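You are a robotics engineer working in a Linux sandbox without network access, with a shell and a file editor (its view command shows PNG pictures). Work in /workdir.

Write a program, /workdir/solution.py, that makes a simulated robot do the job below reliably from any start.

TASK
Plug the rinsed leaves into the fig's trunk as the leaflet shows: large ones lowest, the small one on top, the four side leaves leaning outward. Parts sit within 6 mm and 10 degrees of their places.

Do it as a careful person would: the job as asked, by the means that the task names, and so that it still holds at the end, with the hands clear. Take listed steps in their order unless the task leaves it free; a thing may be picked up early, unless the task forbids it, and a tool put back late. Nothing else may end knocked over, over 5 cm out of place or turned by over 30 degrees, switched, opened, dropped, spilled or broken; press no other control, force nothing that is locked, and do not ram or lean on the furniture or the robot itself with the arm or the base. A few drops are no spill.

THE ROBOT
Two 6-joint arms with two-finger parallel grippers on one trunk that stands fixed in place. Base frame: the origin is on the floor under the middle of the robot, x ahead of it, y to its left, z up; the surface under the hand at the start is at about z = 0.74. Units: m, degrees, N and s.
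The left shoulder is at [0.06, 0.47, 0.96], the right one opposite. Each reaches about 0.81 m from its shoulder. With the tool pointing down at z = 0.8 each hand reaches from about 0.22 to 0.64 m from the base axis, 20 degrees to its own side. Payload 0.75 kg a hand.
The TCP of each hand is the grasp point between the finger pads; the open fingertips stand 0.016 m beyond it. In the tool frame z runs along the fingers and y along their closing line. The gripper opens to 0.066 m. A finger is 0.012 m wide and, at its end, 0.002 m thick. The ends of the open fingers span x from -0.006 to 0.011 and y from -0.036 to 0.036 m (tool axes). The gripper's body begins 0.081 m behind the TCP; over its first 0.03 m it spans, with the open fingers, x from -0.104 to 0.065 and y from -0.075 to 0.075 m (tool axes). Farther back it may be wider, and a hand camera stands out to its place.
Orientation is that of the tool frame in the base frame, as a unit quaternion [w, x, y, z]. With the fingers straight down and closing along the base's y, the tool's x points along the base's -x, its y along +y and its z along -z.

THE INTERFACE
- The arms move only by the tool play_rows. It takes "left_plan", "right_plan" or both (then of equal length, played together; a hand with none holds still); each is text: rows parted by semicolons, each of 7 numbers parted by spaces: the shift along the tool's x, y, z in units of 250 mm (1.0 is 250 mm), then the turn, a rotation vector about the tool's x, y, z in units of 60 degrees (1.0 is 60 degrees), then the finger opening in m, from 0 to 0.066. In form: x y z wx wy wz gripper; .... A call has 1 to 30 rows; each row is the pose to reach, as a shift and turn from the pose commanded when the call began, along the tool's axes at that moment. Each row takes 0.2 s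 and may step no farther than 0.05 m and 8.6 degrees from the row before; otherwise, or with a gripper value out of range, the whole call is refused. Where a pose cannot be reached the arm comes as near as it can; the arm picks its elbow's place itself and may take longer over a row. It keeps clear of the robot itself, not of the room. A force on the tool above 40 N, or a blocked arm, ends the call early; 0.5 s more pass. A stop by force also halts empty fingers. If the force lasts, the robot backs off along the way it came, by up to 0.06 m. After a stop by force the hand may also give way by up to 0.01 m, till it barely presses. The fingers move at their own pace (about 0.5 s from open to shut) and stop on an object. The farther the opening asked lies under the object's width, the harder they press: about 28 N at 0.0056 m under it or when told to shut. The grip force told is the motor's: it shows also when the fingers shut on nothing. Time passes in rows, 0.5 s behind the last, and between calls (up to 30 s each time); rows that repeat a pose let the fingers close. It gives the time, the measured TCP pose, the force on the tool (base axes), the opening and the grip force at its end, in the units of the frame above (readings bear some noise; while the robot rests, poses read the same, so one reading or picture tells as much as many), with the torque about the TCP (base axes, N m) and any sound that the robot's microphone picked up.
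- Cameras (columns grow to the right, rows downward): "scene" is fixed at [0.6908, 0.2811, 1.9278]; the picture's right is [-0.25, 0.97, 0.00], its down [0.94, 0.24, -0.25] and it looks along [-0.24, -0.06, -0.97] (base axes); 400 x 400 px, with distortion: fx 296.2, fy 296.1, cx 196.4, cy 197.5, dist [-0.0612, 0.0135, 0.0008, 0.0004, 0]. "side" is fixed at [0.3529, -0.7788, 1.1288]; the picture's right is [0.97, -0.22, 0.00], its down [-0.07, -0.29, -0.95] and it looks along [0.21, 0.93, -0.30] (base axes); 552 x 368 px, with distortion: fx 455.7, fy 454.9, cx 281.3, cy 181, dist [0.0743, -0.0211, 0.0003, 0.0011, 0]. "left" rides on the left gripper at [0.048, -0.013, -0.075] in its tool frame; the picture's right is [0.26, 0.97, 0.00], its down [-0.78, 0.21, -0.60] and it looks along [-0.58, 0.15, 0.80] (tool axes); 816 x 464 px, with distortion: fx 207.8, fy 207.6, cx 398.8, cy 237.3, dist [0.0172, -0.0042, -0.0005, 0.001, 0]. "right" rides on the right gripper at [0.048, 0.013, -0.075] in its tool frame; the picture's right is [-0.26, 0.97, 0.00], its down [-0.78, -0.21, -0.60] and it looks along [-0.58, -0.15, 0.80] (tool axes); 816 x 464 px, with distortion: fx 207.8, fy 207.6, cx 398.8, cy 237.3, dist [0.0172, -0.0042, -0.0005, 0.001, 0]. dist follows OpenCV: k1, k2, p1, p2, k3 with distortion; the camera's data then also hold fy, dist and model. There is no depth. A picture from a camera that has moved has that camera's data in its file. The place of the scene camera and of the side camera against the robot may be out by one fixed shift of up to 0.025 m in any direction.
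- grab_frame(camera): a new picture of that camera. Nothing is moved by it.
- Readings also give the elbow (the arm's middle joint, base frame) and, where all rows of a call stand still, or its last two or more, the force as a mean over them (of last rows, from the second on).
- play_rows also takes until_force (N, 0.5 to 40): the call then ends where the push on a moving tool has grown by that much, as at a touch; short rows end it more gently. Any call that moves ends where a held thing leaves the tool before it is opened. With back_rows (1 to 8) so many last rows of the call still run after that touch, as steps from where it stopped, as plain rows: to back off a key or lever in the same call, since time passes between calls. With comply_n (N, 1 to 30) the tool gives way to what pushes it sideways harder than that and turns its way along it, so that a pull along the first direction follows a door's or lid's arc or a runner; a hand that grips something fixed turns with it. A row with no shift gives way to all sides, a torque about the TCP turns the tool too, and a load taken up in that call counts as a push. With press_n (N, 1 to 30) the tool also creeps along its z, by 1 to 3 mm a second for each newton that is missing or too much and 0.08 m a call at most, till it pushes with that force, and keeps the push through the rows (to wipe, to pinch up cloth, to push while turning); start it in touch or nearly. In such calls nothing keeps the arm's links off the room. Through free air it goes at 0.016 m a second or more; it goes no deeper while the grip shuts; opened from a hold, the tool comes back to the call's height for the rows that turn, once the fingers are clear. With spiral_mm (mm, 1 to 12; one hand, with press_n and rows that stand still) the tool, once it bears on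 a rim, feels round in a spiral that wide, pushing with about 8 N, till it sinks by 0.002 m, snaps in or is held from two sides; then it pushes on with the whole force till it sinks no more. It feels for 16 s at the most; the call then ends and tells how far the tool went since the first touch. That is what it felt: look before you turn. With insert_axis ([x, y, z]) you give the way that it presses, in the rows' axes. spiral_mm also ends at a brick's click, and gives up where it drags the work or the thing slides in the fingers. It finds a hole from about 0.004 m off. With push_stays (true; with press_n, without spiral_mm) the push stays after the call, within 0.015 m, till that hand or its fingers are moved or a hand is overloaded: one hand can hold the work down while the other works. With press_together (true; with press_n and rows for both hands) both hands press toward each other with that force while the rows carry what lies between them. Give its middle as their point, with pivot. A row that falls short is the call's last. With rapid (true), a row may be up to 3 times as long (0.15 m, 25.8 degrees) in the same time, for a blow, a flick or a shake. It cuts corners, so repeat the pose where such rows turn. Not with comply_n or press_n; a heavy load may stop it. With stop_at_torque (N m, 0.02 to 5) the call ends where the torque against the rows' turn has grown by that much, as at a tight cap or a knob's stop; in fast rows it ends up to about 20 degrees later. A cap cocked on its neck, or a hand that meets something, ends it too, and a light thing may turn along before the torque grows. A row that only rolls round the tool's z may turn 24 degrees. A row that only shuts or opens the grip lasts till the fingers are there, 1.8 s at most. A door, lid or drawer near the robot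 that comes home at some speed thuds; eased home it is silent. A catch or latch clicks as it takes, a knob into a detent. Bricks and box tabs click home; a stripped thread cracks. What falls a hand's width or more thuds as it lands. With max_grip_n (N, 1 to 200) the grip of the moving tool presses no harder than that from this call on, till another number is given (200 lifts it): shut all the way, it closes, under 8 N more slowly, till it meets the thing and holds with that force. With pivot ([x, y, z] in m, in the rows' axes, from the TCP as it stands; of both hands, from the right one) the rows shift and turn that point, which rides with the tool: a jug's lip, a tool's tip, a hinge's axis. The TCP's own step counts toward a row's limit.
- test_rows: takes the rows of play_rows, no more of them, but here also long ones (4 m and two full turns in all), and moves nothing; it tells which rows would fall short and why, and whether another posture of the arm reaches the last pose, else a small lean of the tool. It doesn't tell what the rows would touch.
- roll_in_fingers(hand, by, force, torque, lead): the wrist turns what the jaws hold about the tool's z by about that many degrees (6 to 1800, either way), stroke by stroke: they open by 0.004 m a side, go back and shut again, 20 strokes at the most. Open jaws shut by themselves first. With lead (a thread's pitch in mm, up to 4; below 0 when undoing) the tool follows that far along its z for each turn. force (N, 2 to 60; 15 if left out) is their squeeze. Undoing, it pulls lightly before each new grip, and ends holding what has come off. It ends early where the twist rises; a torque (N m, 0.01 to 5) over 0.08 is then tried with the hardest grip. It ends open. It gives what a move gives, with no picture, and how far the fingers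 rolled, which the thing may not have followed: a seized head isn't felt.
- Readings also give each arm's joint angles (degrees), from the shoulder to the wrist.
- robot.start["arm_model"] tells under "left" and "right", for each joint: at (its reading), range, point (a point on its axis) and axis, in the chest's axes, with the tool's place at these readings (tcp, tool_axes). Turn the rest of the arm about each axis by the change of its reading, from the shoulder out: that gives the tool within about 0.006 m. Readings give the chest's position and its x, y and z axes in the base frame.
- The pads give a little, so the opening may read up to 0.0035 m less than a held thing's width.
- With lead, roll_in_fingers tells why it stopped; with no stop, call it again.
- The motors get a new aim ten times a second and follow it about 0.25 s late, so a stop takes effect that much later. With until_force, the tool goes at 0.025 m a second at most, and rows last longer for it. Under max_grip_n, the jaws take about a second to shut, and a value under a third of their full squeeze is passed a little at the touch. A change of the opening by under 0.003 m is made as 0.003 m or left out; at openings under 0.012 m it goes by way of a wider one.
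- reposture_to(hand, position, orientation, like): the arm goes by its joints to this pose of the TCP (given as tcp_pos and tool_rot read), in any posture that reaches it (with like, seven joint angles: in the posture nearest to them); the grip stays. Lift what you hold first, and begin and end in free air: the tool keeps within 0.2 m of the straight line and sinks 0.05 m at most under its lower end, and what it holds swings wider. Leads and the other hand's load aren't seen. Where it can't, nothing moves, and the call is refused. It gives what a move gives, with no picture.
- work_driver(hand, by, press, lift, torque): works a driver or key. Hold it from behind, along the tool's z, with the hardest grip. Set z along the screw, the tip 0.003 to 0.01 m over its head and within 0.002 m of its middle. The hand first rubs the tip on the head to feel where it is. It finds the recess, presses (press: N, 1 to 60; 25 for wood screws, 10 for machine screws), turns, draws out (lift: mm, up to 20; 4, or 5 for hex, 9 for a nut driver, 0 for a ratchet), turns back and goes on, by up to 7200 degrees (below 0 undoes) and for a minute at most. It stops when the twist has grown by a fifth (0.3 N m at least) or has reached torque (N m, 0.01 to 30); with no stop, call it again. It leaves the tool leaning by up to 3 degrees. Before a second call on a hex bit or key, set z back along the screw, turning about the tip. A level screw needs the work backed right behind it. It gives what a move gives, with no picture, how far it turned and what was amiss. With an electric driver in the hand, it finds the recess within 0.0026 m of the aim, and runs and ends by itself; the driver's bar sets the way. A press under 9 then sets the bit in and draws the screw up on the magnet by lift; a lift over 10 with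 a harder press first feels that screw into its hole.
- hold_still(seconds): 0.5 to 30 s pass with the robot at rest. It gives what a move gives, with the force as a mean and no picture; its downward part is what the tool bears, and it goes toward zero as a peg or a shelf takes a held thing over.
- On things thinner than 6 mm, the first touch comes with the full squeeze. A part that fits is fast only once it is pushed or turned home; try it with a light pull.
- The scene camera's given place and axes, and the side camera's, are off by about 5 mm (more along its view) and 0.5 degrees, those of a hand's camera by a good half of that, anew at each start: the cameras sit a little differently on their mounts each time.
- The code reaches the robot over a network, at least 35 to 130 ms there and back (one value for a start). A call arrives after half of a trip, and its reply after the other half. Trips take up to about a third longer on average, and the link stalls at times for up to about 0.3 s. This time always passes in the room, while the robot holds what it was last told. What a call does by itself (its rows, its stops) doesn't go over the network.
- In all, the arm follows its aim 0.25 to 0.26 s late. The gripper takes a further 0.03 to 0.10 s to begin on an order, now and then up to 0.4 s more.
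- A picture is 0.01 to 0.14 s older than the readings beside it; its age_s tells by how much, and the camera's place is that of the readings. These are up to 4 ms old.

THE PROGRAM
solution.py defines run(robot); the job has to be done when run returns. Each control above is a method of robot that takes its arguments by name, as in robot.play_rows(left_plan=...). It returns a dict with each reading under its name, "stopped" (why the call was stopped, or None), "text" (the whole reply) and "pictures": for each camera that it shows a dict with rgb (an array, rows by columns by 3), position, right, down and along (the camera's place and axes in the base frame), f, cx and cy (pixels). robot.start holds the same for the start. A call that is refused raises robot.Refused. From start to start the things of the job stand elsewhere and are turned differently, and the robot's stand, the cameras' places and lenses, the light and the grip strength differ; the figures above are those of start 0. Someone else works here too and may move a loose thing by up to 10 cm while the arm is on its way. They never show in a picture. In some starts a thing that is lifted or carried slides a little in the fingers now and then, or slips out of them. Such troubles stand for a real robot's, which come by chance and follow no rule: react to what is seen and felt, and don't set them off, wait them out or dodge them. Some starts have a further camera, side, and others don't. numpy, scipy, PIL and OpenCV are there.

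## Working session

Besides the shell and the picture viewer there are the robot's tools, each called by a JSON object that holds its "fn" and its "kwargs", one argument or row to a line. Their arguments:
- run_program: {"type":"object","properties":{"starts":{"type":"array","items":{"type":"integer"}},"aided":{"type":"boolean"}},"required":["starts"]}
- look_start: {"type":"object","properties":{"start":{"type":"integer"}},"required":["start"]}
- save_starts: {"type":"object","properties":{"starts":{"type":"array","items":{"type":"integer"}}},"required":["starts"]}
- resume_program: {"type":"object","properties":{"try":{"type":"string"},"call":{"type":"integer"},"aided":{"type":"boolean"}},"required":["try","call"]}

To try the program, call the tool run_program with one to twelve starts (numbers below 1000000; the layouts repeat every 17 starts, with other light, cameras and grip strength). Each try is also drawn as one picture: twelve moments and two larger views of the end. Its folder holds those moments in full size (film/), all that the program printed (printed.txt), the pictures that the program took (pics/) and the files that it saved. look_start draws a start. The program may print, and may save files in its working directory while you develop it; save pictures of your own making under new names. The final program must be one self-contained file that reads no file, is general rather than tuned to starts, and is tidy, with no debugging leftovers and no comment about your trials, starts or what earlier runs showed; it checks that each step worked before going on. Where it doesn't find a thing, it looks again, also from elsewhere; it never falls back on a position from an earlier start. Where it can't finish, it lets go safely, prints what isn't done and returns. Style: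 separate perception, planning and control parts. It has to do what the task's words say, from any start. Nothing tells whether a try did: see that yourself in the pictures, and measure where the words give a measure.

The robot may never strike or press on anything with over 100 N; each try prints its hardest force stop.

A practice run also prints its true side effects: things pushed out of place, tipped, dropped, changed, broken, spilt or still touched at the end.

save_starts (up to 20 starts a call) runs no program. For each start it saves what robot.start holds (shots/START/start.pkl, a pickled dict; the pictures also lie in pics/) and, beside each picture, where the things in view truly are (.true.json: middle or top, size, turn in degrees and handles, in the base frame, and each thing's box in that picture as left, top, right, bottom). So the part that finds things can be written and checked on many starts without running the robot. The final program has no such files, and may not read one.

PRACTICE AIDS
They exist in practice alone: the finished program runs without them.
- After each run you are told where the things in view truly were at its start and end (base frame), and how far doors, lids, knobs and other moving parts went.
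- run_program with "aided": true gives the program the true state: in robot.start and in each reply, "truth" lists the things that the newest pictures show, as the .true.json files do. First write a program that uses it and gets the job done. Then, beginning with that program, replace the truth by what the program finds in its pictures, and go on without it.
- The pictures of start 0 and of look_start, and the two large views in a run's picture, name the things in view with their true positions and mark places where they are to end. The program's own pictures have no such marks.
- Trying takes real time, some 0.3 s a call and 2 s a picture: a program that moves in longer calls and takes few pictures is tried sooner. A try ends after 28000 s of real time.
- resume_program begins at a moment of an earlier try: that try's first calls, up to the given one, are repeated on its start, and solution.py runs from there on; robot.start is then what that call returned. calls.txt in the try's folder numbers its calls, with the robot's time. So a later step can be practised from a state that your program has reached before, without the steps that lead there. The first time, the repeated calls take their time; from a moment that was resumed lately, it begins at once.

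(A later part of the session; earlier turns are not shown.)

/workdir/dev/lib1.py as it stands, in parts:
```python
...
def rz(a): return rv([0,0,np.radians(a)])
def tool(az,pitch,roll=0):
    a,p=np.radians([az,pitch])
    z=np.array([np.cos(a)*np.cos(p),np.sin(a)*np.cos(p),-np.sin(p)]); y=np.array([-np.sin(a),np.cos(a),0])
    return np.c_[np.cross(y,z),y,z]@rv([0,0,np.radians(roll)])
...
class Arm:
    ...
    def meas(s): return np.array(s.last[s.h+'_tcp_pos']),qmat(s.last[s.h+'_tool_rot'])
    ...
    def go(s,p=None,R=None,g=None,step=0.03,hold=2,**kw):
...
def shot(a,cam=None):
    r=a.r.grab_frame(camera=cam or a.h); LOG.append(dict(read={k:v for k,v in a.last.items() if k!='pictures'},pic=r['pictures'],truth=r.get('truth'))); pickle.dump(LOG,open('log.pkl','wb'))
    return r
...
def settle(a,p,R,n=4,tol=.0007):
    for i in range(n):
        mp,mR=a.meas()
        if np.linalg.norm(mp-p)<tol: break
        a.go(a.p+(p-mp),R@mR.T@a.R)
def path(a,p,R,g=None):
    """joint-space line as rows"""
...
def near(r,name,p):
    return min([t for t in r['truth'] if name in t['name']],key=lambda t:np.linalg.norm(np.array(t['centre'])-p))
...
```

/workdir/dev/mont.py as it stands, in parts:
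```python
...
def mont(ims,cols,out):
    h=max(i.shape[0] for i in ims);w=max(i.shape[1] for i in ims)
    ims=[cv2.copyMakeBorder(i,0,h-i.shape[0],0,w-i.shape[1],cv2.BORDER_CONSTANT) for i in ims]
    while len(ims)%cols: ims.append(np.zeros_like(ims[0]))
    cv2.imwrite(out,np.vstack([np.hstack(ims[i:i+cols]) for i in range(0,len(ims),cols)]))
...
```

```bash
cd /workdir; cat dev/vis0.py; cat dev/fitleaf.py; cat dev/mont.py; cat shots/0/pics/*scene*.true.json 2>/dev/null | head -120; ls shots/0 shots/0/pics
```

```text
import sys,pickle,json
exec(open('/workdir/src/a_geom.py').read())
np.set_printoptions(precision=2,suppress=True,linewidth=200)
from mont import mont
ANY,GREEN,DARK=0,1,2
class Picture:
    def __init__(s,d):
        s.rgb=d['rgb']; s.im=d['rgb'].astype(np.float32)
        u,_,vt=np.linalg.svd(np.c_[d['right'],d['down'],d['along']]); s.pose=pose(d['position'],u@vt)
        s.f=np.array([d['f'],d.get('fy',d['f'])]); s.c=np.array([d['cx'],d['cy']]); s.k=np.array(d.get('dist',np.zeros(5)),float)
    def pixels(s,X):
        z=np.maximum(X[...,2],1e-3);x=X[...,0]/z;y=X[...,1]/z;r=np.minimum(x*x+y*y,5.5);k1,k2,p1,p2,k3=s.k
        g=1+r*(k1+r*(k2+r*k3))
        return np.stack([x*g+2*p1*x*y+p2*(r+2*x*x),y*g+p1*(r+2*y*y)+2*p2*x*y],-1)*s.f+s.c
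    def sample(s,u): 
        u=u.astype(np.float32); return cv2.remap(s.im,u[...,0],u[...,1],cv2.INTER_LINEAR,borderMode=cv2.BORDER_REPLICATE)
    def inside(s,u,m=3): h,w=s.im.shape[:2]; return (u[:,0]>m)&(u[:,1]>m)&(u[:,0]<w-m)&(u[:,1]<h-m)
def greenness(P): return (P[...,1]-P[...,0]+.25*(P[...,1]-P[...,2]))/(P[...,1]+P[...,0]+20)
def normals(pic,X,T,O):
    u=pic.pixels(X); t=unit(pic.pixels(X+T*2e-4)-u); n=np.c_[-t[:,1],t[:,0]]
    sg=np.sum((pic.pixels(X+O*2e-4)-u)*n,1); return u,n*np.where(sg<0,-1,1)[:,None]
def find(pic,u,n,kind,reach):
    s=np.arange(-reach-2,reach+2.01,.5); t=np.c_[n[:,1],-n[:,0]]
    P=sum(pic.sample(u[:,None]+n[:,None]*s[:,None]+t[:,None]*k) for k in (-1.2,0,1.2))/3
    D=P[:,5:-3]-P[:,3:-5]; inner=P[:,:-8]; outer=P[:,8:]; s=s[4:-4]
    lum=D.mean(-1); mag=np.sqrt(lum**2+4*((D-lum[...,None])**2).mean(-1))
    st=mag/((inner+outer).mean(-1)/2+25)
    g=np.clip((greenness(inner)+.02)/.08,0.02,1)
    st=np.where(kind[:,None]==GREEN,st*g,st); st=np.where(kind[:,None]==DARK,st*(lum>0)*np.clip((130-inner.mean(-1))/50,0,1),st)
    pk=np.zeros(mag.shape,bool); pk[:,1:-1]=(mag[:,1:-1]>=mag[:,:-2])&(mag[:,1:-1]>mag[:,2:])
    sc=pk*st/(st+.12)*np.exp(-.5*(s/(.8*reach))**2); j=np.clip(sc.argmax(1),1,len(s)-2); i=np.arange(len(u))
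    a,b,c=mag[i,j-1],mag[i,j],mag[i,j+1]; off=s[j]+.5*np.clip(.5*(a-c)/np.minimum(a-2*b+c,-1e-6),-1,1)
    w=pk[i,j]*st[i,j]**2/(st[i,j]**2+.05**2)
    return off,w
def seg(a,b,out,kind,n):
    a=np.array(a,float);b=np.array(b,float); k=(np.arange(n)+.5)/n
    return np.c_[a+(b-a)*k[:,None],np.tile(unit(b-a),(n,1)),np.tile(out,(n,1)),np.full(n,kind)]
def box_edges(c,h,eye,kind,sp,inner=ANY,skip_bottom=False):
    c=np.array(c,float);h=np.array(h,float);E=[];I=np.eye(3)
    for a in range(3):
        b,d=(a+1)%3,(a+2)%3
        for sb in(-1,1):
            for sd in(-1,1):
                v1=sb*(eye[b]-c[b])>h[b]; v2=sd*(eye[d]-c[d])>h[d]
                if not(v1 or v2): continue
                if skip_bottom and ((b==2 and sb<0) or (d==2 and sd<0)): continue
                m=c+I[b]*sb*h[b]+I[d]*sd*h[d]; e=I[a]*(h[a]-min(.001,h[a]*.2))
                E.append(seg(m-e,m+e,I[b]*sb*(not v1 or v2)+I[d]*sd*(not v2 or v1),inner if v1 and v2 else kind,max(3,int(2*h[a]/sp))))
    return np.vstack(E)
def cone_edges(c,z0,r0,z1,r1,eye,kind,n):
    d=eye[:2]-np.array(c[:2]); D=np.linalg.norm(d); re=r0+(r1-r0)*(eye[2]-z0)/(z1-z0)
    if abs(re)>=D: return np.zeros((0,10))
    E=[]
    for sg in(-1,1):
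        a=bearing(d)+sg*np.arccos(re/D); o=np.array([np.cos(a),np.sin(a),0]); b=np.array([c[0],c[1],0])
        E.append(seg(b+o*r0+UP*z0,b+o*r1+UP*z1,o,kind,n))
    return np.vstack(E)
def corners(c,h): return np.array([[a,b,d] for a in(-1,1) for b in(-1,1) for d in(-1,1)])*h+c
def draw(pic,sets,crop=None,s=2):
    im=cv2.resize(pic.rgb[...,::-1],None,fx=s,fy=s,interpolation=cv2.INTER_CUBIC)
    for U,col in sets:
        for u in U:
            if abs(u).max()<3000: cv2.circle(im,tuple((((u+.5)*s-.5)*16).astype(int)),12,col,-1,cv2.LINE_AA,4)
    if crop is not None: x0,y0,x1,y1=[max(0,int(v)) for v in crop]; im=im[y0*s:y1*s,x0*s:x1*s]
    return im
def qmat(q): return Rotation.from_quat([q[1],q[2],q[3],q[0]]).as_matrix()
def loadpic(path):
    d=json.load(open(path[:-4]+'.json')); d['rgb']=cv2.imread(path)[...,::-1].copy(); return Picture(d)
def mount(h):
    s=1 if h=='right' else -1
    a=unit([-.5768,-.1525*s,.8025]); r=unit([-.256*s,.9667,0]); r=unit(r-a*(a@r)); return pose([.048,.013*s,-.075],np.c_[r,np.cross(a,r),a])
def gn(groups,x,prior,sched,verbose=False):
    """groups: list of (pic, fn(x)->(X,T,O,kind) in the camera frame, idx of params, visible(x)->mask); prior(x)->residuals"""
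    x=np.array(x,float)
    for reach in sched:
        H=np.zeros((len(x),len(x)));g=np.zeros(len(x));sup=[]
        for pic,fn,idx,vis in groups:
            X,T,O,kind,f2=fn(x); u,n=normals(pic,X,T,O); ok=pic.inside(u)&(X[:,2]>.01)
            if vis: ok&=vis(x,X)
            if ok.sum()<3: sup.append(0); continue
            off,w=find(pic,u[ok],n[ok],kind[ok],reach)
            J=np.zeros((ok.sum(),len(idx)))
            for c,i in enumerate(idx):
                y=x.copy();y[i]+=1e-5; J[:,c]=np.sum((pic.pixels(f2(y)[ok])-u[ok])*n[ok],1)/1e-5
            sup.append(np.mean((w>.4)&(abs(off)<1)))
            w=w/(1+(off/(.25*reach))**2)**1.5/(.25*reach)**2*.3
            H[np.ix_(idx,idx)]+=J.T@(J*w[:,None]); g[idx]+=J.T@(w*off)
        r=prior(x); Jp=np.array([(prior(x+1e-6*e)-r)/1e-6 for e in np.eye(len(x))]).T
        x=x+np.linalg.solve(H+Jp.T@Jp,g-Jp.T@r)
        if verbose: print(reach,np.round(np.mean(sup),3))
    return x,sup
from fitblk import *
from scipy.interpolate import CubicSpline
L=pickle.load(open('../runs/007_start2/log.pkl','rb')); B=pickle.load(open('blk7.pkl','rb'))
K=13; S=np.array([0,.04,.1,.2,.3,.4,.5,.6,.7,.8,.88,.95,1.0])
W0=np.array([0.06,.3,.52,.72,.76,.8,.93,1,.98,.85,.66,.4,0.02])
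ss=np.linspace(0,1,60)
def shape(x,ss=ss):
    x0,z0,Lb,t0,t1,t2=x[:6]; u=np.linspace(0,1,101); th=t0+t1*u+t2*u*u
    mx=x0+Lb*np.r_[0,np.cumsum(np.sin((th[1:]+th[:-1])/2))]/100; mz=z0+Lb*np.r_[0,np.cumsum(np.cos((th[1:]+th[:-1])/2))]/100
    m=np.c_[np.interp(ss,u,mx),np.interp(ss,u,x[6]*u**2),np.interp(ss,u,mz)]; t=np.interp(ss,u,th); N=np.c_[-np.cos(t),0*t,np.sin(t)]
    out=[m]
    for k,sg in enumerate((1,-1)):
        w=CubicSpline(S,x[7+2*K*k:7+2*K*k+K])(ss); h=CubicSpline(S,x[7+2*K*k+K:7+2*K*(k+1)])(ss)
        out.append(m+w[:,None]*[0,sg,0]+h[:,None]*N)
    return out
def outline(x):
    m,a,b=shape(x); E=[]
    for c in (a,b):
        t=unit(np.gradient(c,axis=0)); o=c-(m*.9+.1*m[30]); E.append(np.c_[c,t,unit(o),np.full(len(c),GREEN)][2:])
    return np.vstack(E)
def run(name,views,init,hw,start=None):
    x=np.r_[init,0,np.tile(np.r_[W0*hw,W0*hw*.2],2)]; xi=x.copy()
    groups=[]
    for pic,T,F in views:
        def fn(x,T=T):
            E=outline(x); return apply(T,E[:,:3]),E[:,3:6]@T[:3,:3].T,E[:,6:9]@T[:3,:3].T,E[:,9],lambda y:apply(T,outline(y)[:,:3])
        groups.append((pic,fn,list(range(len(x))),lambda x,X,F=F:~(F[0].hides(np.zeros(3),X,.003)|F[1].hides(np.zeros(3),X,.003))))
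    def prior(x,tight):
        d=(x-xi); P=d[7:].reshape(4,K)
        return np.r_[d[:7]/[.003,.003,.02,.3,.5,.5,.003],np.diff(P,2).ravel()/tight,P.ravel()/.01,P[:,[0,-1]].ravel()/.0007,(P[0]-P[2])/tight/2]
    x,s=gn(groups,x,lambda x:prior(x,.0002),[14,14,10,10,7,7]); x,s=gn(groups,x,lambda x:prior(x,.002),[6,5,4,3,3,2,2])
    m,a,b=shape(x); A=np.vstack([m,a,b]); print(name,np.round(s,2),x[:7]*[1e3,1e3,1e3,57.3,57.3,57.3,1e3],'bbox',A.min(0)*1e3,A.max(0)*1e3)
    ims=[]
    for pic,T,F in views:
        U=pic.pixels(apply(T,outline(x)[:,:3])); M=pic.pixels(apply(T,m[::3])); c=np.clip((U.min(0)+U.max(0))/2,[90,70],[700,390])
        ims.append(draw(pic,[(U[::2],(255,0,255)),(M,(0,0,255))],(c[0]-90,c[1]-70,c[0]+90,c[1]+70),2))
    return x,ims
def views(sel,y,tilt=2):
    out=[]
    for i,h,T,s in B:
        if i in sel: out.append((Picture(L[i]['pic'][h]),T@pose([0,y,.022],rot([0,tilt*DEG,0])),fingers(h,.066)))
    return out
if __name__=='__main__':
    xl,i1=run('large',views(range(12),.0525),[.004,.026,.132,35*DEG,55*DEG,0],.04)
    xm,i2=run('medium',views(range(12),-.0525),[.003,.026,.102,25*DEG,42*DEG,0],.032)
    mont([i1[k] for k in (0,2,5,7,8,9,10,11)]+[i2[k] for k in (0,2,3,4,5,6,8,11)],4,'../tmp/a.png'); pickle.dump((xl,xm),open('leaf_lm.pkl','wb'))
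import sys,cv2,numpy as np
def mont(ims,cols,out):
    h=max(i.shape[0] for i in ims);w=max(i.shape[1] for i in ims)
    ims=[cv2.copyMakeBorder(i,0,h-i.shape[0],0,w-i.shape[1],cv2.BORDER_CONSTANT) for i in ims]
    while len(ims)%cols: ims.append(np.zeros_like(ims[0]))
    cv2.imwrite(out,np.vstack([np.hstack(ims[i:i+cols]) for i in range(0,len(ims),cols)]))
if __name__=='__main__':
    out,cols,sc=sys.argv[1],int(sys.argv[2]),float(sys.argv[3]); ims=[]
    for a in sys.argv[4:]:
        f,*c=a.split(':'); im=cv2.imread(f)
        if c: x0,y0,x1,y1=map(int,c[0].split(',')); im=im[y0:y1,x0:x1]
        im=cv2.resize(im,None,fx=sc,fy=sc,interpolation=cv2.INTER_CUBIC if sc>1 else cv2.INTER_AREA)
        cv2.putText(im,f.split('/')[-1][:-4],(3,12),0,.4,(0,255,255),1); ims.append(im)
    mont(ims,cols,out)
{"time_s": 0.0, "things": [{"name": "potted fig trunk", "centre": [0.593, -0.051, 0.829], "size": [0.104, 0.104, 0.178], "yaw": -85.0, "tilt": 0, "foot_top_z": [0.74, 0.918], "box": [103, 213, 133, 241]}, {"name": "medium fig leaf", "centre": [0.523, 0.287, 0.8], "size": [0.08, 0.064, 0.114], "yaw": 10.0, "tilt": 2, "foot_top_z": [0.741, 0.858], "box": [201, 223, 219, 242]}, {"name": "small fig leaf", "centre": [0.518, 0.18, 0.801], "size": [0.033, 0.048, 0.114], "yaw": 10.0, "tilt": 2, "foot_top_z": [0.743, 0.858], "box": [175, 220, 189, 226]}, {"name": "large fig leaf", "centre": [0.579, 0.084, 0.795], "size": [0.122, 0.081, 0.108], "yaw": 10.0, "tilt": 2, "foot_top_z": [0.739, 0.852], "box": [139, 218, 163, 248]}, {"name": "large fig leaf", "centre": [0.521, -0.213, 0.795], "size": [0.122, 0.081, 0.108], "yaw": 1.0, "tilt": 2, "foot_top_z": [0.739, 0.852], "box": [69, 186, 93, 213]}, {"name": "medium fig leaf", "centre": [0.501, -0.318, 0.8], "size": [0.08, 0.064, 0.114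], "yaw": 1.0, "tilt": 2, "foot_top_z": [0.741, 0.858], "box": [47, 180, 70, 195]}, {"name": "drying block", "centre": [0.463, -0.266, 0.751], "size": [0.145, 0.056, 0.022], "yaw": -89.0, "tilt": 0, "foot_top_z": [0.74, 0.762], "box": [64, 176, 101, 198]}]}shots/0:
pics
start.pkl

shots/0/pics:
000_left.json
000_left.png
000_left.true.json
000_right.json
000_right.png
000_right.true.json
000_scene.json
000_scene.png
000_scene.true.json
000_side.json
000_side.png
000_side.true.json
```

View /workdir/start0/pics/000_side.png

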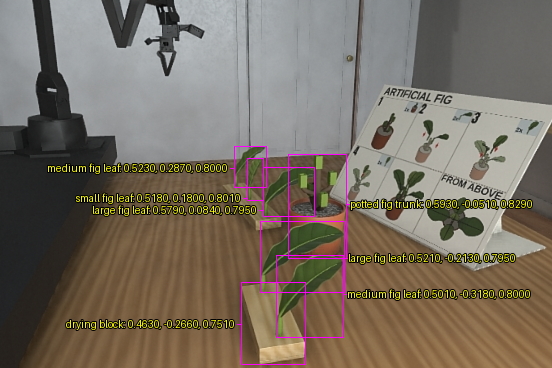

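```bash
cd /workdir; sed -n '/^def brief/,$p' solution.py; ls runs/008_start2 runs/008_start2/pics runs/008_start2/film; cat runs/008_start2/calls.txt | cut -c1-150; cat dev/fitblk.py; cat dev/clear0.py
```

```text
def brief(a,r):
    f=a.last.get(a.h+'_mean force',a.last[a.h+'_ft_force']); mp=a.meas()[0]
    print('  tcp',mp,'err',np.round((mp-a.p)*1e3,1),'F',np.round(f,1),a.last['stopped'],[l for l in a.last['text'].split('\n') if not l.startswith(('left','right','chest','t:'))],[(t['name'][:5],t['centre'],t['yaw'],t['tilt']) for t in (near(r,'leaf',mp),near(r,'trunk',mp))])
def run(robot):
    R=Arm(robot,'right');L=Arm(robot,'left')
    Arm.rep=lambda s:None
    L.go([0.35,0.35,1.0],tool(0,60))
    T=tool(19,35); stem=np.array([.427,-.214,.782]); g=stem-T[:,2]*.008; back=rz(19)@[-1,0,0]
    R.go([.33,-.25,1.0],tool(19,70))
    R.jump(g+back*.06+[0,0,.1],T)
    R.go(g+back*.03+[0,0,.02],T,g=.03); settle(R,g+back*.03+[0,0,.02],T)
    R.go(R.p-back*.03-[0,0,.015]); settle(R,g,T)
    R.go(g=0,hold=5)
    R.go(R.p+[0,0,.05],step=.005)
    T=tool(13,35)
    R.go([.5,-.12,.98],T); R.go([.585,-.04,.975],T)
    want=np.array([.595,-.037,.918+.018+.005])+rz(13)@[.057,0,.036]
    for i in range(5):
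        r=shot(R); brief(R,r); e=want-near(r,'leaf',want)['centre']
        if np.abs(e[:2]).max()<.0008: break
        e[2]=min(e[2],0)*.8
        R.go(R.p+e)
    for i in range(16):
        R.go(R.p-[0,0,.004],step=.002); brief(R,shot(R))
runs/008_start2:
calls.txt
film
film.png
log.pkl
pics
printed.txt
solution.py

runs/008_start2/film:
00_0s.png
01_7s.png
02_12s.png
03_18s.png
04_24s.png
05_30s.png
06_35s.png
07_42s.png
08_48s.png
09_53s.png
10_60s.png
11_60s.png

runs/008_start2/pics:
000_left.json
000_left.png
000_right.json
000_right.png
000_scene.json
000_scene.png
000_side.json
000_side.png
022_right.json
022_right.png
025_right.json
025_right.png
027_right.json
027_right.png
029_right.json
029_right.png
031_right.json
031_right.png
034_right.json
034_right.png
036_right.json
036_right.png
038_right.json
038_right.png
040_right.json
040_right.png
043_right.json
043_right.png
045_right.json
045_right.png
047_right.json
047_right.png
049_right.json
049_right.png
052_right.json
052_right.png
054_right.json
054_right.png
056_right.json
056_right.png
058_right.json
058_right.png
061_right.json
061_right.png
063_right.json
063_right.png
065_right.json
065_right.png
068_right.json
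068_right.png
1 2.6 s play_rows
2 4.6 s play_rows
3 7.0 s reposture_to
4 8.6 s play_rows
5 9.8 s play_rows
6 10.9 s play_rows
7 12.1 s play_rows
8 13.3 s play_rows
9 14.6 s play_rows
10 15.8 s play_rows
11 17.0 s play_rows
12 18.1 s play_rows
13 19.3 s play_rows
14 21.3 s play_rows
15 24.4 s play_rows
16 26.8 s play_rows
17 28.6 s play_rows
18 28.6 s grab_frame
19 29.8 s play_rows
20 29.9 s grab_frame
21 31.1 s play_rows
22 31.1 s grab_frame
23 32.3 s play_rows
24 32.3 s grab_frame
25 33.5 s play_rows
26 33.6 s grab_frame
27 35.1 s play_rows
28 35.2 s grab_frame
29 36.8 s play_rows
30 36.8 s grab_frame
31 38.4 s play_rows
32 38.5 s grab_frame
33 40.1 s play_rows
34 40.1 s grab_frame
35 41.7 s play_rows
36 41.8 s grab_frame
37 43.4 s play_rows
38 43.4 s grab_frame
39 45.0 s play_rows
40 45.0 s grab_frame
41 46.6 s play_rows
42 46.7 s grab_frame
43 48.3 s play_rows
44 48.3 s grab_frame
45 49.9 s play_rows
46 50.0 s grab_frame
47 51.6 s play_rows
48 51.6 s grab_frame
49 53.2 s play_rows
50 53.3 s grab_frame
51 54.9 s play_rows
52 55.0 s grab_frame
53 56.5 s play_rows
54 56.6 s grab_frame
55 58.2 s play_rows
56 58.2 s grab_frame
57 59.9 s play_rows
58 59.9 s grab_frame
from vis0 import *
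FING=np.array([(11,0,16),(11,2,16),(-4,0,16),(-4,2,16),(22,22,-37),(30,5,-48),(30,28,-48),(27,7,-57),(27,28,-57),(-29,6,-50),(-29,28,-50),(-22,7,-70),(-22,28,-70),(20,7,-70),(20,28,-70)])*MM
def fingers(h,w): return [Solid(apply(inv(mount(h)),(FING+[0,w/2,0])*[1,s,1])) for s in(1,-1)]
BL=dict(right=(upright([.444,-.264,.74],19*DEG),.145,[.0525,-.0525]),left=(upright([.423,.195,.74],9*DEG),.25,[.105,0,-.105]))
def block_edges(L,holes,eye):
    return np.vstack([box_edges([0,0,.011],[.028,L/2,.011],eye,ANY,.004,skip_bottom=True)]+[cone_edges([0.0003,y],.023,.0043,.034,.0042,eye,GREEN,8) for y in holes])
def fit(pic,h,w,TB,L,holes):
    T0=inv(pic.pose)@TB; F=fingers(h,w); C=pose([0,0,-.05])
    def at(x): return C@nudge(x)@inv(C)@T0
    def fn(x):
        T=at(x); E=block_edges(L,holes,inv(T)[:3,3])
        return apply(T,E[:,:3]),E[:,3:6]@T[:3,:3].T,E[:,6:9]@T[:3,:3].T,E[:,9],lambda y:apply(at(y),E[:,:3])
    def vis(x,X):
        ok=~(F[0].hides(np.zeros(3),X,.002)|F[1].hides(np.zeros(3),X,.002)); return ok
    sig=np.array([.006]*3+[.04]*3); best=None; rng=np.random.default_rng(0)
    for k in range(12):
        x,sup=gn([(pic,fn,list(range(6)),vis)],rng.normal(size=6)*sig*(k>0)*.7,lambda x:x/sig,[14,14,10,10,7,5,4,3,2,2])
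        if best is None or sup[0]>best[1]: best=(x,sup[0])
    x,s=best; return at(x),s,pic.pixels(fn(x)[0])
if __name__=='__main__':
    L=pickle.load(open('../runs/007_start2/log.pkl','rb')); ims=[];out=[]
    for i,e in enumerate(L[:21]):
        if i==12: continue
        h=list(e['pic'])[0]; pic=Picture(e['pic'][h]); T,s,U=fit(pic,h,e['read'][h+'_width'],*BL[h])
        cam=BL[h][0]@inv(T); tcp_true=cam@inv(mount(h)); tcp=pose(e['read'][h+'_tcp_pos'],qmat(e['read'][h+'_tool_rot']))
        print(i,h,round(s,2),'dp',(tcp_true[:3,3]-tcp[:3,3])*1e3,'drot(tool)',rotvec(tcp[:3,:3].T@tcp_true[:3,:3])/DEG,e['read'][h+'_joint angles'])
        ims.append(draw(pic,[(U,(255,0,255))],(200,0,600,200),1)); out.append((i,h,T,s))
    mont(ims,4,'../tmp/a.png'); pickle.dump(out,open('blk7.pkl','wb'))
from fitleaf import *
xl,xm=pickle.load(open('leaf_lm.pkl','rb'))
xs=np.r_[.001,.027,.077,8*DEG,26*DEG,0,0,np.tile(np.r_[W0*.024,W0*.005],2)]
def cloud(x,grow=1.05):
    m,a,b=shape(x,np.linspace(0.02,1,30)); return np.vstack([m+(c-m)*k*grow for c in(a,b) for k in np.linspace(0,1,7)])
stem=np.array([[.004*np.cos(a),.004*np.sin(a),z] for a in np.arange(8)*np.pi/4 for z in np.arange(0,.028,.004)])
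BLD=dict(L=cloud(xl),M=cloud(xm),S=cloud(xs))
def boxc(c,h,n=3): g=np.linspace(-1,1,n); return np.array([[a,b,d] for a in g for b in g for d in np.linspace(-1,1,7)])*h+c
SOCK=dict(l=(0,.028,.118,90),r=(0,-.028,.118,-90),f=(.028,0,.146,0),n=(-.028,0,.146,180),t=(0,0,.178,0))
def potc(skip):
    P=[boxc([x,y,z-.0115],[.006,.006,.0115]) for k,(x,y,z,_) in SOCK.items() if k!=skip]
    P.append([[.007*np.cos(a),.007*np.sin(a),z] for a in np.arange(8)*np.pi/4 for z in np.arange(.07,.156,.005)])
    P.append([[.052*np.cos(a),.052*np.sin(a),.08] for a in np.arange(60)*np.pi/30]); return np.vstack(P)
def grip(w):
    S=[Solid((FING+[0,w/2,0])*[1,s,1]) for s in(1,-1)]
    for c,h in [((0,0,-.085),(.025,.075,.016)),((.053,0,-.086),(.013,.015,.014)),((-.075,0,-.105),(.03,.024,.027)),((-.01,0,-.15),(.04,.04,.055))]: S.append(Solid(corners(np.array(c),np.array(h))))
    return S
def toolR(az,p):
    z=np.array([np.cos(az)*np.cos(p),np.sin(az)*np.cos(p),-np.sin(p)]); y=np.array([-np.sin(az),np.cos(az),0]); return np.c_[np.cross(y,z),y,z]
def grasp(alpha,pitch,d=.008,hg=.016):
    R=toolR(-alpha*DEG,pitch*DEG); return pose(UP*hg-R@[.002,0,d],R)
def clr(G,T,P): Q=apply(inv(T),P); return min(s.distance(Q).min() for s in G)
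def placed(k,leaf): x,y,z,a=SOCK[k]; return apply(upright([x,y,z],a*DEG),np.vstack([BLD[leaf],stem]))
if __name__=='__main__':
    AL=np.arange(0,181,15); PI=[15,20,25,30,35,40,45,50,60,70]
    def table(title,f):
        print(title); print('     '+''.join('%5d'%a for a in AL))
        for p in PI: print('%4d '%p+''.join('%5.0f'%(min(f(a,p),.03)*1e3) for a in AL))
    G=grip(.016)
    for lf in 'LMS': table('own blade '+lf,lambda a,p:clr(G,grasp(a,p),BLD[lf][BLD[lf][:,2]>.033]))
    for ttl,k,others in [('large 2nd','l',[('r','L')]),('medium 2nd','f',[('l','L'),('r','L'),('n','M')]),('small','t',[('l','L'),('r','L'),('n','M'),('f','M')])]:
        P=np.vstack([potc(k)]+[placed(*o) for o in others]); x,y,z,a0=SOCK[k]
        table(ttl,lambda a,p:clr(G,upright([x,y,z],a0*DEG)@grasp(a,p),P))
```

```bash
cd /workdir; cat dev/lib1.py > solution.py; cat >> solution.py <<'EOF'
def run(robot):
    R=Arm(robot,'right');L=Arm(robot,'left')
    Arm.rep=lambda s:None
    L.go([0.35,0.45,1.0],tool(0,70))
    R.go([.45,-.25,.95],tool(19,90),g=0)
    stem=np.array([.427,-.214,.762]); yaw=19
    def leaf(r): return near(r,'large',stem)
    side=1
    for x,z,y1 in [(110,88,12),(90,85,26),(60,72,29),(35,55,24),(20,42,21),(12,35,8)]:
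        F=rz(yaw); T=tool(yaw,90)
        P=lambda y,dz:stem+F@np.array([x-4,side*y,z+16-7+dz])*1e-3
        R.go(P(55,60),T); R.go(P(55,0),T,step=.01); settle(R,P(55,0),T,3,.001)
        off=R.p-P(55,0)
        for y in (y1+20,y1+15,y1+10,y1+5,y1):
            R.go(P(y,0)+off,step=.003); r=shot(R); t=leaf(r); mp=R.meas()[0]
            print(x,'side',side,'tip',np.round(F.T@(mp-stem)*1e3,1),t['centre'],t['yaw'],t['tilt'],R.last['stopped'],[ (b['centre'],b['yaw']) for b in r['truth'] if 'block' in b['name']])
        R.go(P(55,0)+off); R.go(P(55,60)+off)
        yaw=leaf(shot(R))['yaw']; side=1 if yaw>=19 else -1
        print('yaw now',yaw)
EOF
```

```text
(no output)
```

{"fn": "run_program", "kwargs": {
  "starts": [2],
  "aided": true
}}

```text
start 2: the program ran to its end; ended at 111 s after 106 calls; force stops 0; side effects: none; picture: runs/009_start2/film.png
truly, at the start (base frame, m): potted fig trunk middle [0.595, -0.037, 0.829], turned -77.0 degrees; medium fig leaf middle [0.443, 0.304, 0.8], turned 9.0 degrees; small fig leaf middle [0.437, 0.197, 0.801], turned 9.0 degrees; large fig leaf middle [0.498, 0.1, 0.795], turned 9.0 degrees; large fig leaf middle [0.482, -0.195, 0.795], turned 19.0 degrees; medium fig leaf middle [0.496, -0.301, 0.8], turned 19.0 degrees; drying block middle [0.423, 0.195, 0.751], turned -81.0 degrees; drying block middle [0.444, -0.264, 0.751], turned -71.0 degrees
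truly, at the end (base frame, m): potted fig trunk middle [0.595, -0.037, 0.829], turned -77.0 degrees; medium fig leaf middle [0.443, 0.304, 0.8], turned 9.0 degrees; small fig leaf middle [0.437, 0.197, 0.801], turned 9.0 degrees; large fig leaf middle [0.498, 0.1, 0.795], turned 9.0 degrees; large fig leaf middle [0.491, -0.206, 0.795], turned 15.0 degrees; medium fig leaf middle [0.497, -0.313, 0.8], turned 15.0 degrees; drying block middle [0.448, -0.271, 0.751], turned -75.0 degrees; drying block middle [0.423, 0.195, 0.751], turned -81.0 degrees
, 0.751], -71.0), ([0.423, 0.195, 0.751], -81.0)]
60 side 1 tip [54.2 40.9 71.9] [0.48, -0.208, 0.798] 10.0 0 None [([0.441, -0.267, 0.751], -71.0), ([0.423, 0.195, 0.751], -81.0)]
60 side 1 tip [52.7 37.  69.3] [0.48, -0.212, 0.798] 7.0 0 None [([0.44, -0.269, 0.751], -72.0), ([0.423, 0.195, 0.751], -81.0)]
60 side 1 tip [52.3 31.8 68.8] [0.482, -0.217, 0.798] 6.0 0 None [([0.44, -0.274, 0.751], -74.0), ([0.423, 0.195, 0.751], -81.0)]
yaw now 16.0
35 side -1 tip [ 31.9 -46.3  65.4] [0.479, -0.202, 0.797] 21.0 2 None [([0.44, -0.274, 0.751], -74.0), ([0.423, 0.195, 0.751], -81.0)]
35 side -1 tip [ 32.3 -41.4  66.1] [0.476, -0.197, 0.798] 26.0 0 None [([0.44, -0.272, 0.751], -73.0), ([0.423, 0.195, 0.751], -81.0)]
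35 side -1 tip [ 32.5 -37.   66.7] [0.474, -0.193, 0.798] 28.0 0 None [([0.44, -0.27, 0.751], -72.0), ([0.423, 0.195, 0.751], -81.0)]
35 side -1 tip [ 33.3 -32.4  67.2] [0.472, -0.189, 0.798] 29.0 0 None [([0.44, -0.267, 0.751], -71.0), ([0.423, 0.195, 0.751], -81.0)]
35 side -1 tip [ 33.6 -27.7  67.5] [0.47, -0.185, 0.798] 31.0 0 None [([0.44, -0.264, 0.751], -69.0), ([0.423, 0.195, 0.751], -81.0)]
yaw now 21.0
20 side 1 tip [14.5 43.6 46.1] [0.477, -0.198, 0.796] 17.0 2 None [([0.44, -0.264, 0.751], -69.0), ([0.423, 0.195, 0.751], -81.0)]
20 side 1 tip [14.  38.9 44.1] [0.479, -0.206, 0.798] 10.0 0 None [([0.441, -0.265, 0.751], -70.0), ([0.423, 0.195, 0.751], -81.0)]
20 side 1 tip [14.2 34.4 43.7] [0.481, -0.209, 0.798] 9.0 0 None [([0.443, -0.268, 0.751], -71.0), ([0.423, 0.195, 0.751], -81.0)]
20 side 1 tip [12.2 27.8 40.7] [0.485, -0.214, 0.798] 8.0 0 None [([0.445, -0.272, 0.751], -73.0), ([0.423, 0.195, 0.751], -81.0)]
20 side 1 tip [13.  23.5 41.1] [0.488, -0.218, 0.798] 7.0 0 None [([0.446, -0.275, 0.751], -74.0), ([0.423, 0.195, 0.751], -81.0)]
yaw now 16.0
12 side -1 tip [  6.3 -30.7  46.9] [0.488, -0.207, 0.795] 17.0 3 None [([0.447, -0.275, 0.751], -74.0), ([0.423, 0.195, 0.751], -81.0)]
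12 side -1 tip [  6.4 -27.6  47.2] [0.488, -0.205, 0.795] 17.0 4 None [([0.447, -0.274, 0.751], -74.0), ([0.423, 0.195, 0.751], -81.0)]
12 side -1 tip [  5.4 -20.4  47. ] [0.488, -0.205, 0.796] 16.0 3 None [([0.447, -0.273, 0.751], -74.0), ([0.423, 0.195, 0.751], -81.0)]
12 side -1 tip [  5.2 -16.6  47. ] [0.489, -0.205, 0.795] 16.0 4 None [([0.447, -0.273, 0.751], -74.0), ([0.423, 0.195, 0.751], -81.0)]
12 side -1 tip [  5.  -10.1  47.5] [0.49, -0.204, 0.796] 15.0 4 None [([0.448, -0.271, 0.751], -75.0), ([0.423, 0.195, 0.751], -81.0)]
yaw now 15.0
```

```bash
cd /workdir; cut -c1-90 runs/009_start2/printed.txt | head -20; ls runs/009_start2/pics | grep right.png | tr '\n' ' '; python3 - <<'EOF'
import pickle,cv2,sys
sys.path.insert(0,'dev')
from mont import mont
L=pickle.load(open('runs/009_start2/log.pkl','rb'))
ims=[cv2.resize(L[i]['pic']['right']['rgb'][60:240,280:520,::-1],None,fx=1.7,fy=1.7,interpolation=cv2.INTER_CUBIC) for i in (2,4,8,10,14,16,20,22,26,28,32,34)]
mont(ims,4,'tmp/a.png')
EOF
```

```text
110 side 1 tip [103.4  37.   83.9] [0.483, -0.2, 0.796] 14.0 2 None [([0.444, -0.264, 0.75
110 side 1 tip [104.   32.6  84.6] [0.483, -0.203, 0.797] 11.0 1 None [([0.444, -0.264, 0.
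110 side 1 tip [103.2  27.7  85.7] [0.483, -0.206, 0.798] 8.0 0 None [([0.444, -0.264, 0.7
110 side 1 tip [103.6  24.3  85.9] [0.483, -0.208, 0.798] 6.0 0 None [([0.443, -0.264, 0.7
110 side 1 tip [103.3  18.8  85.9] [0.483, -0.213, 0.798] 4.0 0 None [([0.443, -0.267, 0.7
yaw now 17.0
90 side -1 tip [ 84.5 -46.3  92.6] [0.483, -0.201, 0.796] 17.0 3 None [([0.443, -0.268, 0.
90 side -1 tip [ 85.1 -42.8  93.7] [0.482, -0.198, 0.796] 19.0 3 None [([0.443, -0.268, 0.
90 side -1 tip [ 85.3 -38.3  95.3] [0.48, -0.196, 0.797] 23.0 1 None [([0.443, -0.268, 0.7
90 side -1 tip [ 85.6 -34.   96.1] [0.477, -0.193, 0.798] 26.0 0 None [([0.442, -0.268, 0.
90 side -1 tip [ 85.9 -29.1  96.6] [0.474, -0.191, 0.798] 28.0 0 None [([0.441, -0.267, 0.
yaw now 19.0
60 side 1 tip [54.  51.  76.7] [0.479, -0.198, 0.795] 19.0 3 None [([0.441, -0.267, 0.751]
60 side 1 tip [53.6 47.  74.2] [0.479, -0.201, 0.796] 15.0 2 None [([0.441, -0.267, 0.751]
60 side 1 tip [54.2 40.9 71.9] [0.48, -0.208, 0.798] 10.0 0 None [([0.441, -0.267, 0.751],
60 side 1 tip [52.7 37.  69.3] [0.48, -0.212, 0.798] 7.0 0 None [([0.44, -0.269, 0.751], -
60 side 1 tip [52.3 31.8 68.8] [0.482, -0.217, 0.798] 6.0 0 None [([0.44, -0.274, 0.751], 
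yaw now 16.0
35 side -1 tip [ 31.9 -46.3  65.4] [0.479, -0.202, 0.797] 21.0 2 None [([0.44, -0.274, 0.7
35 side -1 tip [ 32.3 -41.4  66.1] [0.476, -0.197, 0.798] 26.0 0 None [([0.44, -0.272, 0.7
000_right.png 011_right.png 014_right.png 016_right.png 018_right.png 020_right.png 024_right.png 033_right.png 035_right.png 037_right.png 039_right.png 042_right.png 045_right.png 051_right.png 053_right.png 056_right.png 058_right.png 060_right.png 064_right.png 072_right.png 075_right.png 077_right.png 079_right.png 081_right.png 085_right.png 091_right.png 093_right.png 096_right.png 098_right.png 100_right.png 104_right.png 113_right.png 115_right.png 117_right.png 119_right.png 122_right.png 125_right.png 
```

View /workdir/tmp/a.png

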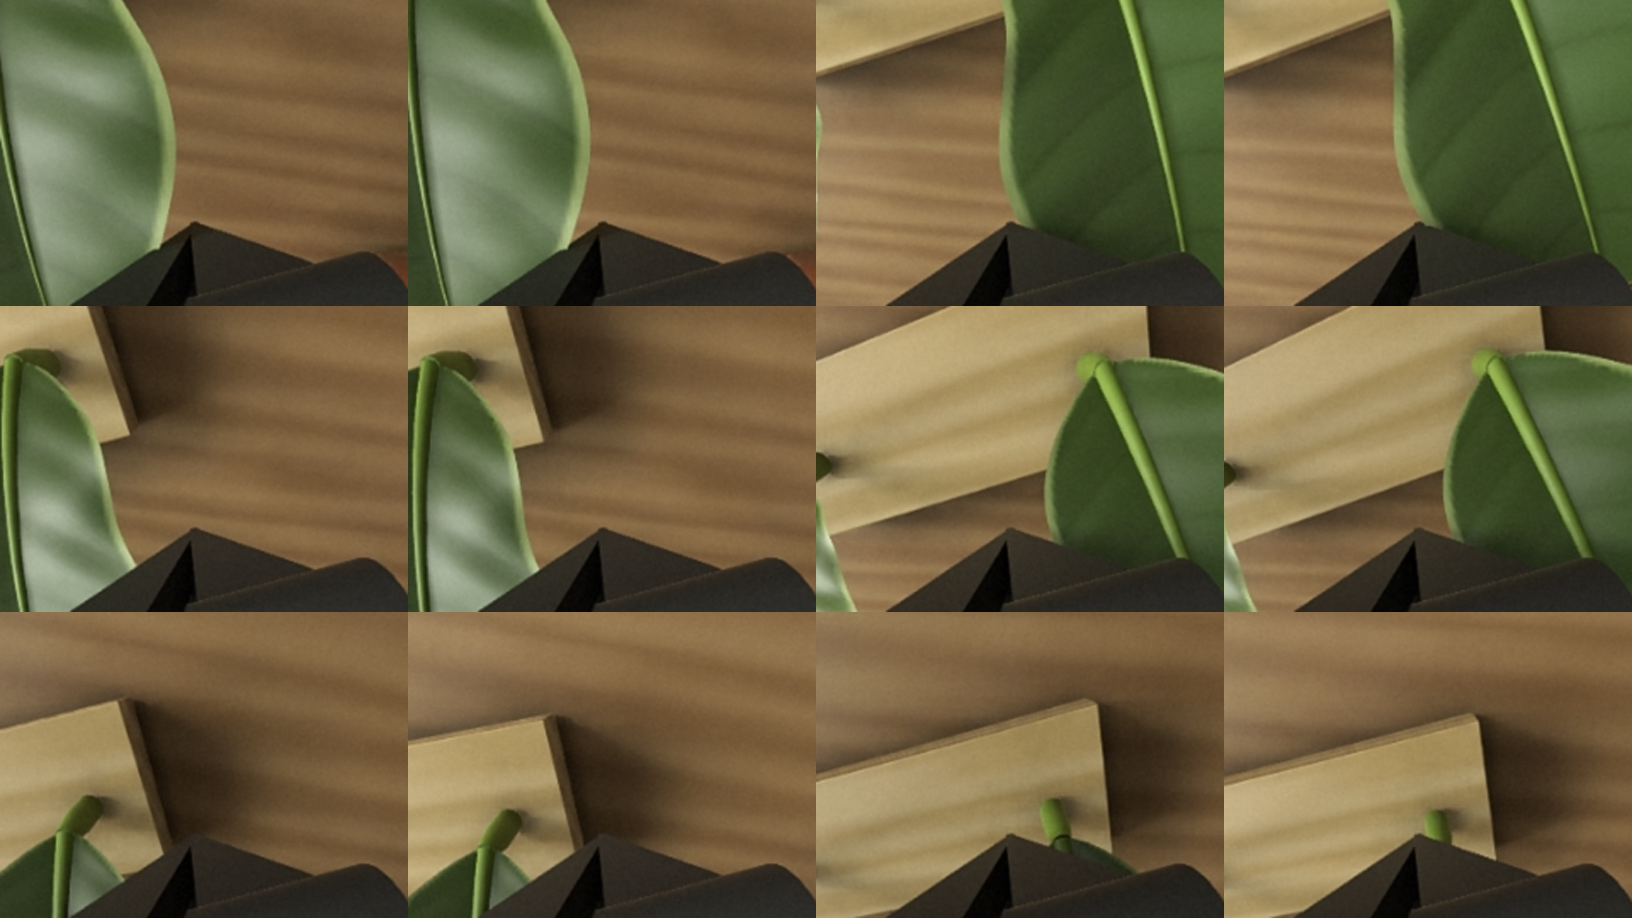

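```bash
cd /workdir; cat dev/lib1.py > solution.py; cat >> solution.py <<'EOF'
def run(robot):
    R=Arm(robot,'right');L=Arm(robot,'left')
    Arm.rep=lambda s:None
    L.go([0.35,0.55,1.0],tool(0,70))
    def show(tag):
        r=shot(R); t=near(r,'trunk',0); a=R.last
        print(tag,R.meas()[0],np.round((R.meas()[0]-R.p)*1e3,1),np.round(a.get('right_mean force',a['right_ft_force']),1),a['right_width'],a['right_grip_force'],t['centre'],t['yaw'],t['tilt'],a['stopped'])
    T=tool(13,30); c=np.array([.595,-.037,.907]); g=c-T[:,2]*.002+T[:,0]*-.004
    R.go([.38,-.12,1.05],tool(13,60)); path(R,g-T[:,2]*.06,T,g=.04); settle(R,g-T[:,2]*.06,T); show('pre')
    R.go(R.p+T[:,2]*.06,step=.01); settle(R,g,T); show('at')
    R.go(g=0,hold=5); show('grip')
    for i in range(5):
        R.go(R.p+[0,0,.006],step=.002); show('lift')
    R.go(R.p+[-.07,0,0],step=.01); show('pull')
    c=R.p+R.R[:,2]*.002
    for i in range(3):
        Q=rz(22); R.go(c+Q@(R.p-c),Q@R.R); show('turn')
    for i in range(6):
        R.go(R.p-[0,0,.005],step=.002); show('down')
    R.go(g=.04,hold=4); show('open')
    R.go(R.p-R.R[:,2]*.06); show('away')
EOF
```

```text
(no output)
```

{"fn": "run_program", "kwargs": {
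  "starts": [2],
  "aided": true
}}

```text
start 2: the program ran to its end; ended at 52 s after 47 calls; force stops 0; side effects: none; picture: runs/010_start2/film.png
truly, at the start (base frame, m): potted fig trunk middle [0.595, -0.037, 0.829], turned -77.0 degrees; medium fig leaf middle [0.443, 0.304, 0.8], turned 9.0 degrees; small fig leaf middle [0.437, 0.197, 0.801], turned 9.0 degrees; large fig leaf middle [0.498, 0.1, 0.795], turned 9.0 degrees; large fig leaf middle [0.482, -0.195, 0.795], turned 19.0 degrees; medium fig leaf middle [0.496, -0.301, 0.8], turned 19.0 degrees; drying block middle [0.423, 0.195, 0.751], turned -81.0 degrees; drying block middle [0.444, -0.264, 0.751], turned -71.0 degrees
truly, at the end (base frame, m): potted fig trunk middle [0.53, -0.039, 0.829], turned -12.0 degrees; medium fig leaf middle [0.443, 0.304, 0.8], turned 9.0 degrees; small fig leaf middle [0.437, 0.197, 0.801], turned 9.0 degrees; large fig leaf middle [0.498, 0.1, 0.795], turned 9.0 degrees; large fig leaf middle [0.482, -0.195, 0.795], turned 19.0 degrees; medium fig leaf middle [0.496, -0.301, 0.8], turned 19.0 degrees; drying block middle [0.444, -0.264, 0.751], turned -71.0 degrees; drying block middle [0.423, 0.195, 0.751], turned -81.0 degrees; leaflet middle [0.831, 0.084, 0.873], turned -97.0 degrees
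pre [ 0.5445 -0.0487  0.941 ] [-1.6  0.2  0.9] [-4.2 -4.9  1.3] 0.04 0.0 [0.595, -0.037, 0.829] -77.0 0 None
at [ 0.5961 -0.0367  0.9102] [1.4 2.  0.8] [1.9 1.8 0.6] 0.04 0.2 [0.595, -0.037, 0.829] -77.0 0 None
grip [ 0.5936 -0.0346  0.9088] [-1.1  4.1 -0.6] [0.5 0.3 1.2] 0.0119 32.9 [0.595, -0.038, 0.829] -78.0 1 None
lift [ 0.5935 -0.035   0.909 ] [-1.2  3.7 -6.4] [ 4.6  4.6 -1. ] 0.0119 33.4 [0.594, -0.038, 0.83] -78.0 1 None
lift [ 0.593  -0.0359  0.9093] [ -1.7   2.8 -12.1] [ 2.   1.  -2.3] 0.0119 32.8 [0.594, -0.039, 0.83] -78.0 1 None
lift [ 0.5921 -0.0367  0.9096] [ -2.6   2.  -17.8] [ 3.3  3.2 -4.2] 0.0119 33.1 [0.593, -0.04, 0.83] -79.0 1 None
lift [ 0.5914 -0.0374  0.9092] [ -3.3   1.3 -24.2] [-0.1 -0.8 -6.7] 0.0119 32.8 [0.592, -0.041, 0.83] -79.0 1 None
lift [ 0.5909 -0.0383  0.9092] [ -3.8   0.4 -30.2] [ 2.6  2.6 -8. ] 0.0119 33.0 [0.592, -0.042, 0.83] -79.0 1 None
pull [ 0.5252 -0.0432  0.9092] [  0.5  -4.5 -30.2] [  8.2   9.  -10.2] 0.0119 32.9 [0.528, -0.048, 0.83] -79.0 2 None
turn [ 0.5207 -0.037   0.9089] [ -4.3   2.3 -30.5] [  6.3   7.8 -12.4] 0.0119 33.0 [0.523, -0.041, 0.83] -57.0 1 None
turn [ 0.5208 -0.042   0.9159] [ -4.7  -2.2 -23.5] [-2.6 -1.8 -8. ] 0.0119 33.3 [0.525, -0.045, 0.837] -34.0 1 None
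turn [ 0.5215 -0.0409  0.9267] [ -4.6  -0.9 -12.7] [-7.3 -4.4 -6.6] 0.0119 32.8 [0.527, -0.042, 0.848] -12.0 2 None
down [ 0.5218 -0.0402  0.9251] [-4.3 -0.2 -9.3] [-1.9 -1.2 -5.4] 0.0119 33.3 [0.528, -0.042, 0.846] -12.0 2 None
down [ 0.5219 -0.04    0.9208] [-4.2  0.  -8.6] [ 0.8  0.  -5. ] 0.0119 32.7 [0.528, -0.041, 0.842] -12.0 2 None
down [ 0.5227 -0.0405  0.916 ] [-3.4 -0.5 -8.4] [-1.1 -1.1 -5.3] 0.0119 32.4 [0.528, -0.042, 0.837] -12.0 2 None
down [ 0.523  -0.0404  0.9116] [-3.1 -0.4 -7.8] [-1.  -0.7 -5. ] 0.0119 33.0 [0.529, -0.042, 0.833] -12.0 2 None
down [ 0.5237 -0.0397  0.9095] [-2.4  0.3 -4.9] [-1.9 -1.4 -3. ] 0.0119 33.6 [0.53, -0.041, 0.83] -12.0 2 None
down [ 0.524  -0.0381  0.9089] [-2.1  1.9 -0.5] [-1.2 -0.7 -1. ] 0.0119 32.5 [0.53, -0.04, 0.83] -12.0 1 None
open [ 0.5236 -0.0377  0.9088] [-2.5  2.3 -0.6] [-1.   0.   0.1] 0.04 0.1 [0.53, -0.039, 0.829] -12.0 0 None
away [ 0.5182 -0.0899  0.9275] [  2.2   1.  -12. ] [ 7.1  4.  -2.9] 0.04 0.0 [0.53, -0.039, 0.829] -12.0 0 None
```

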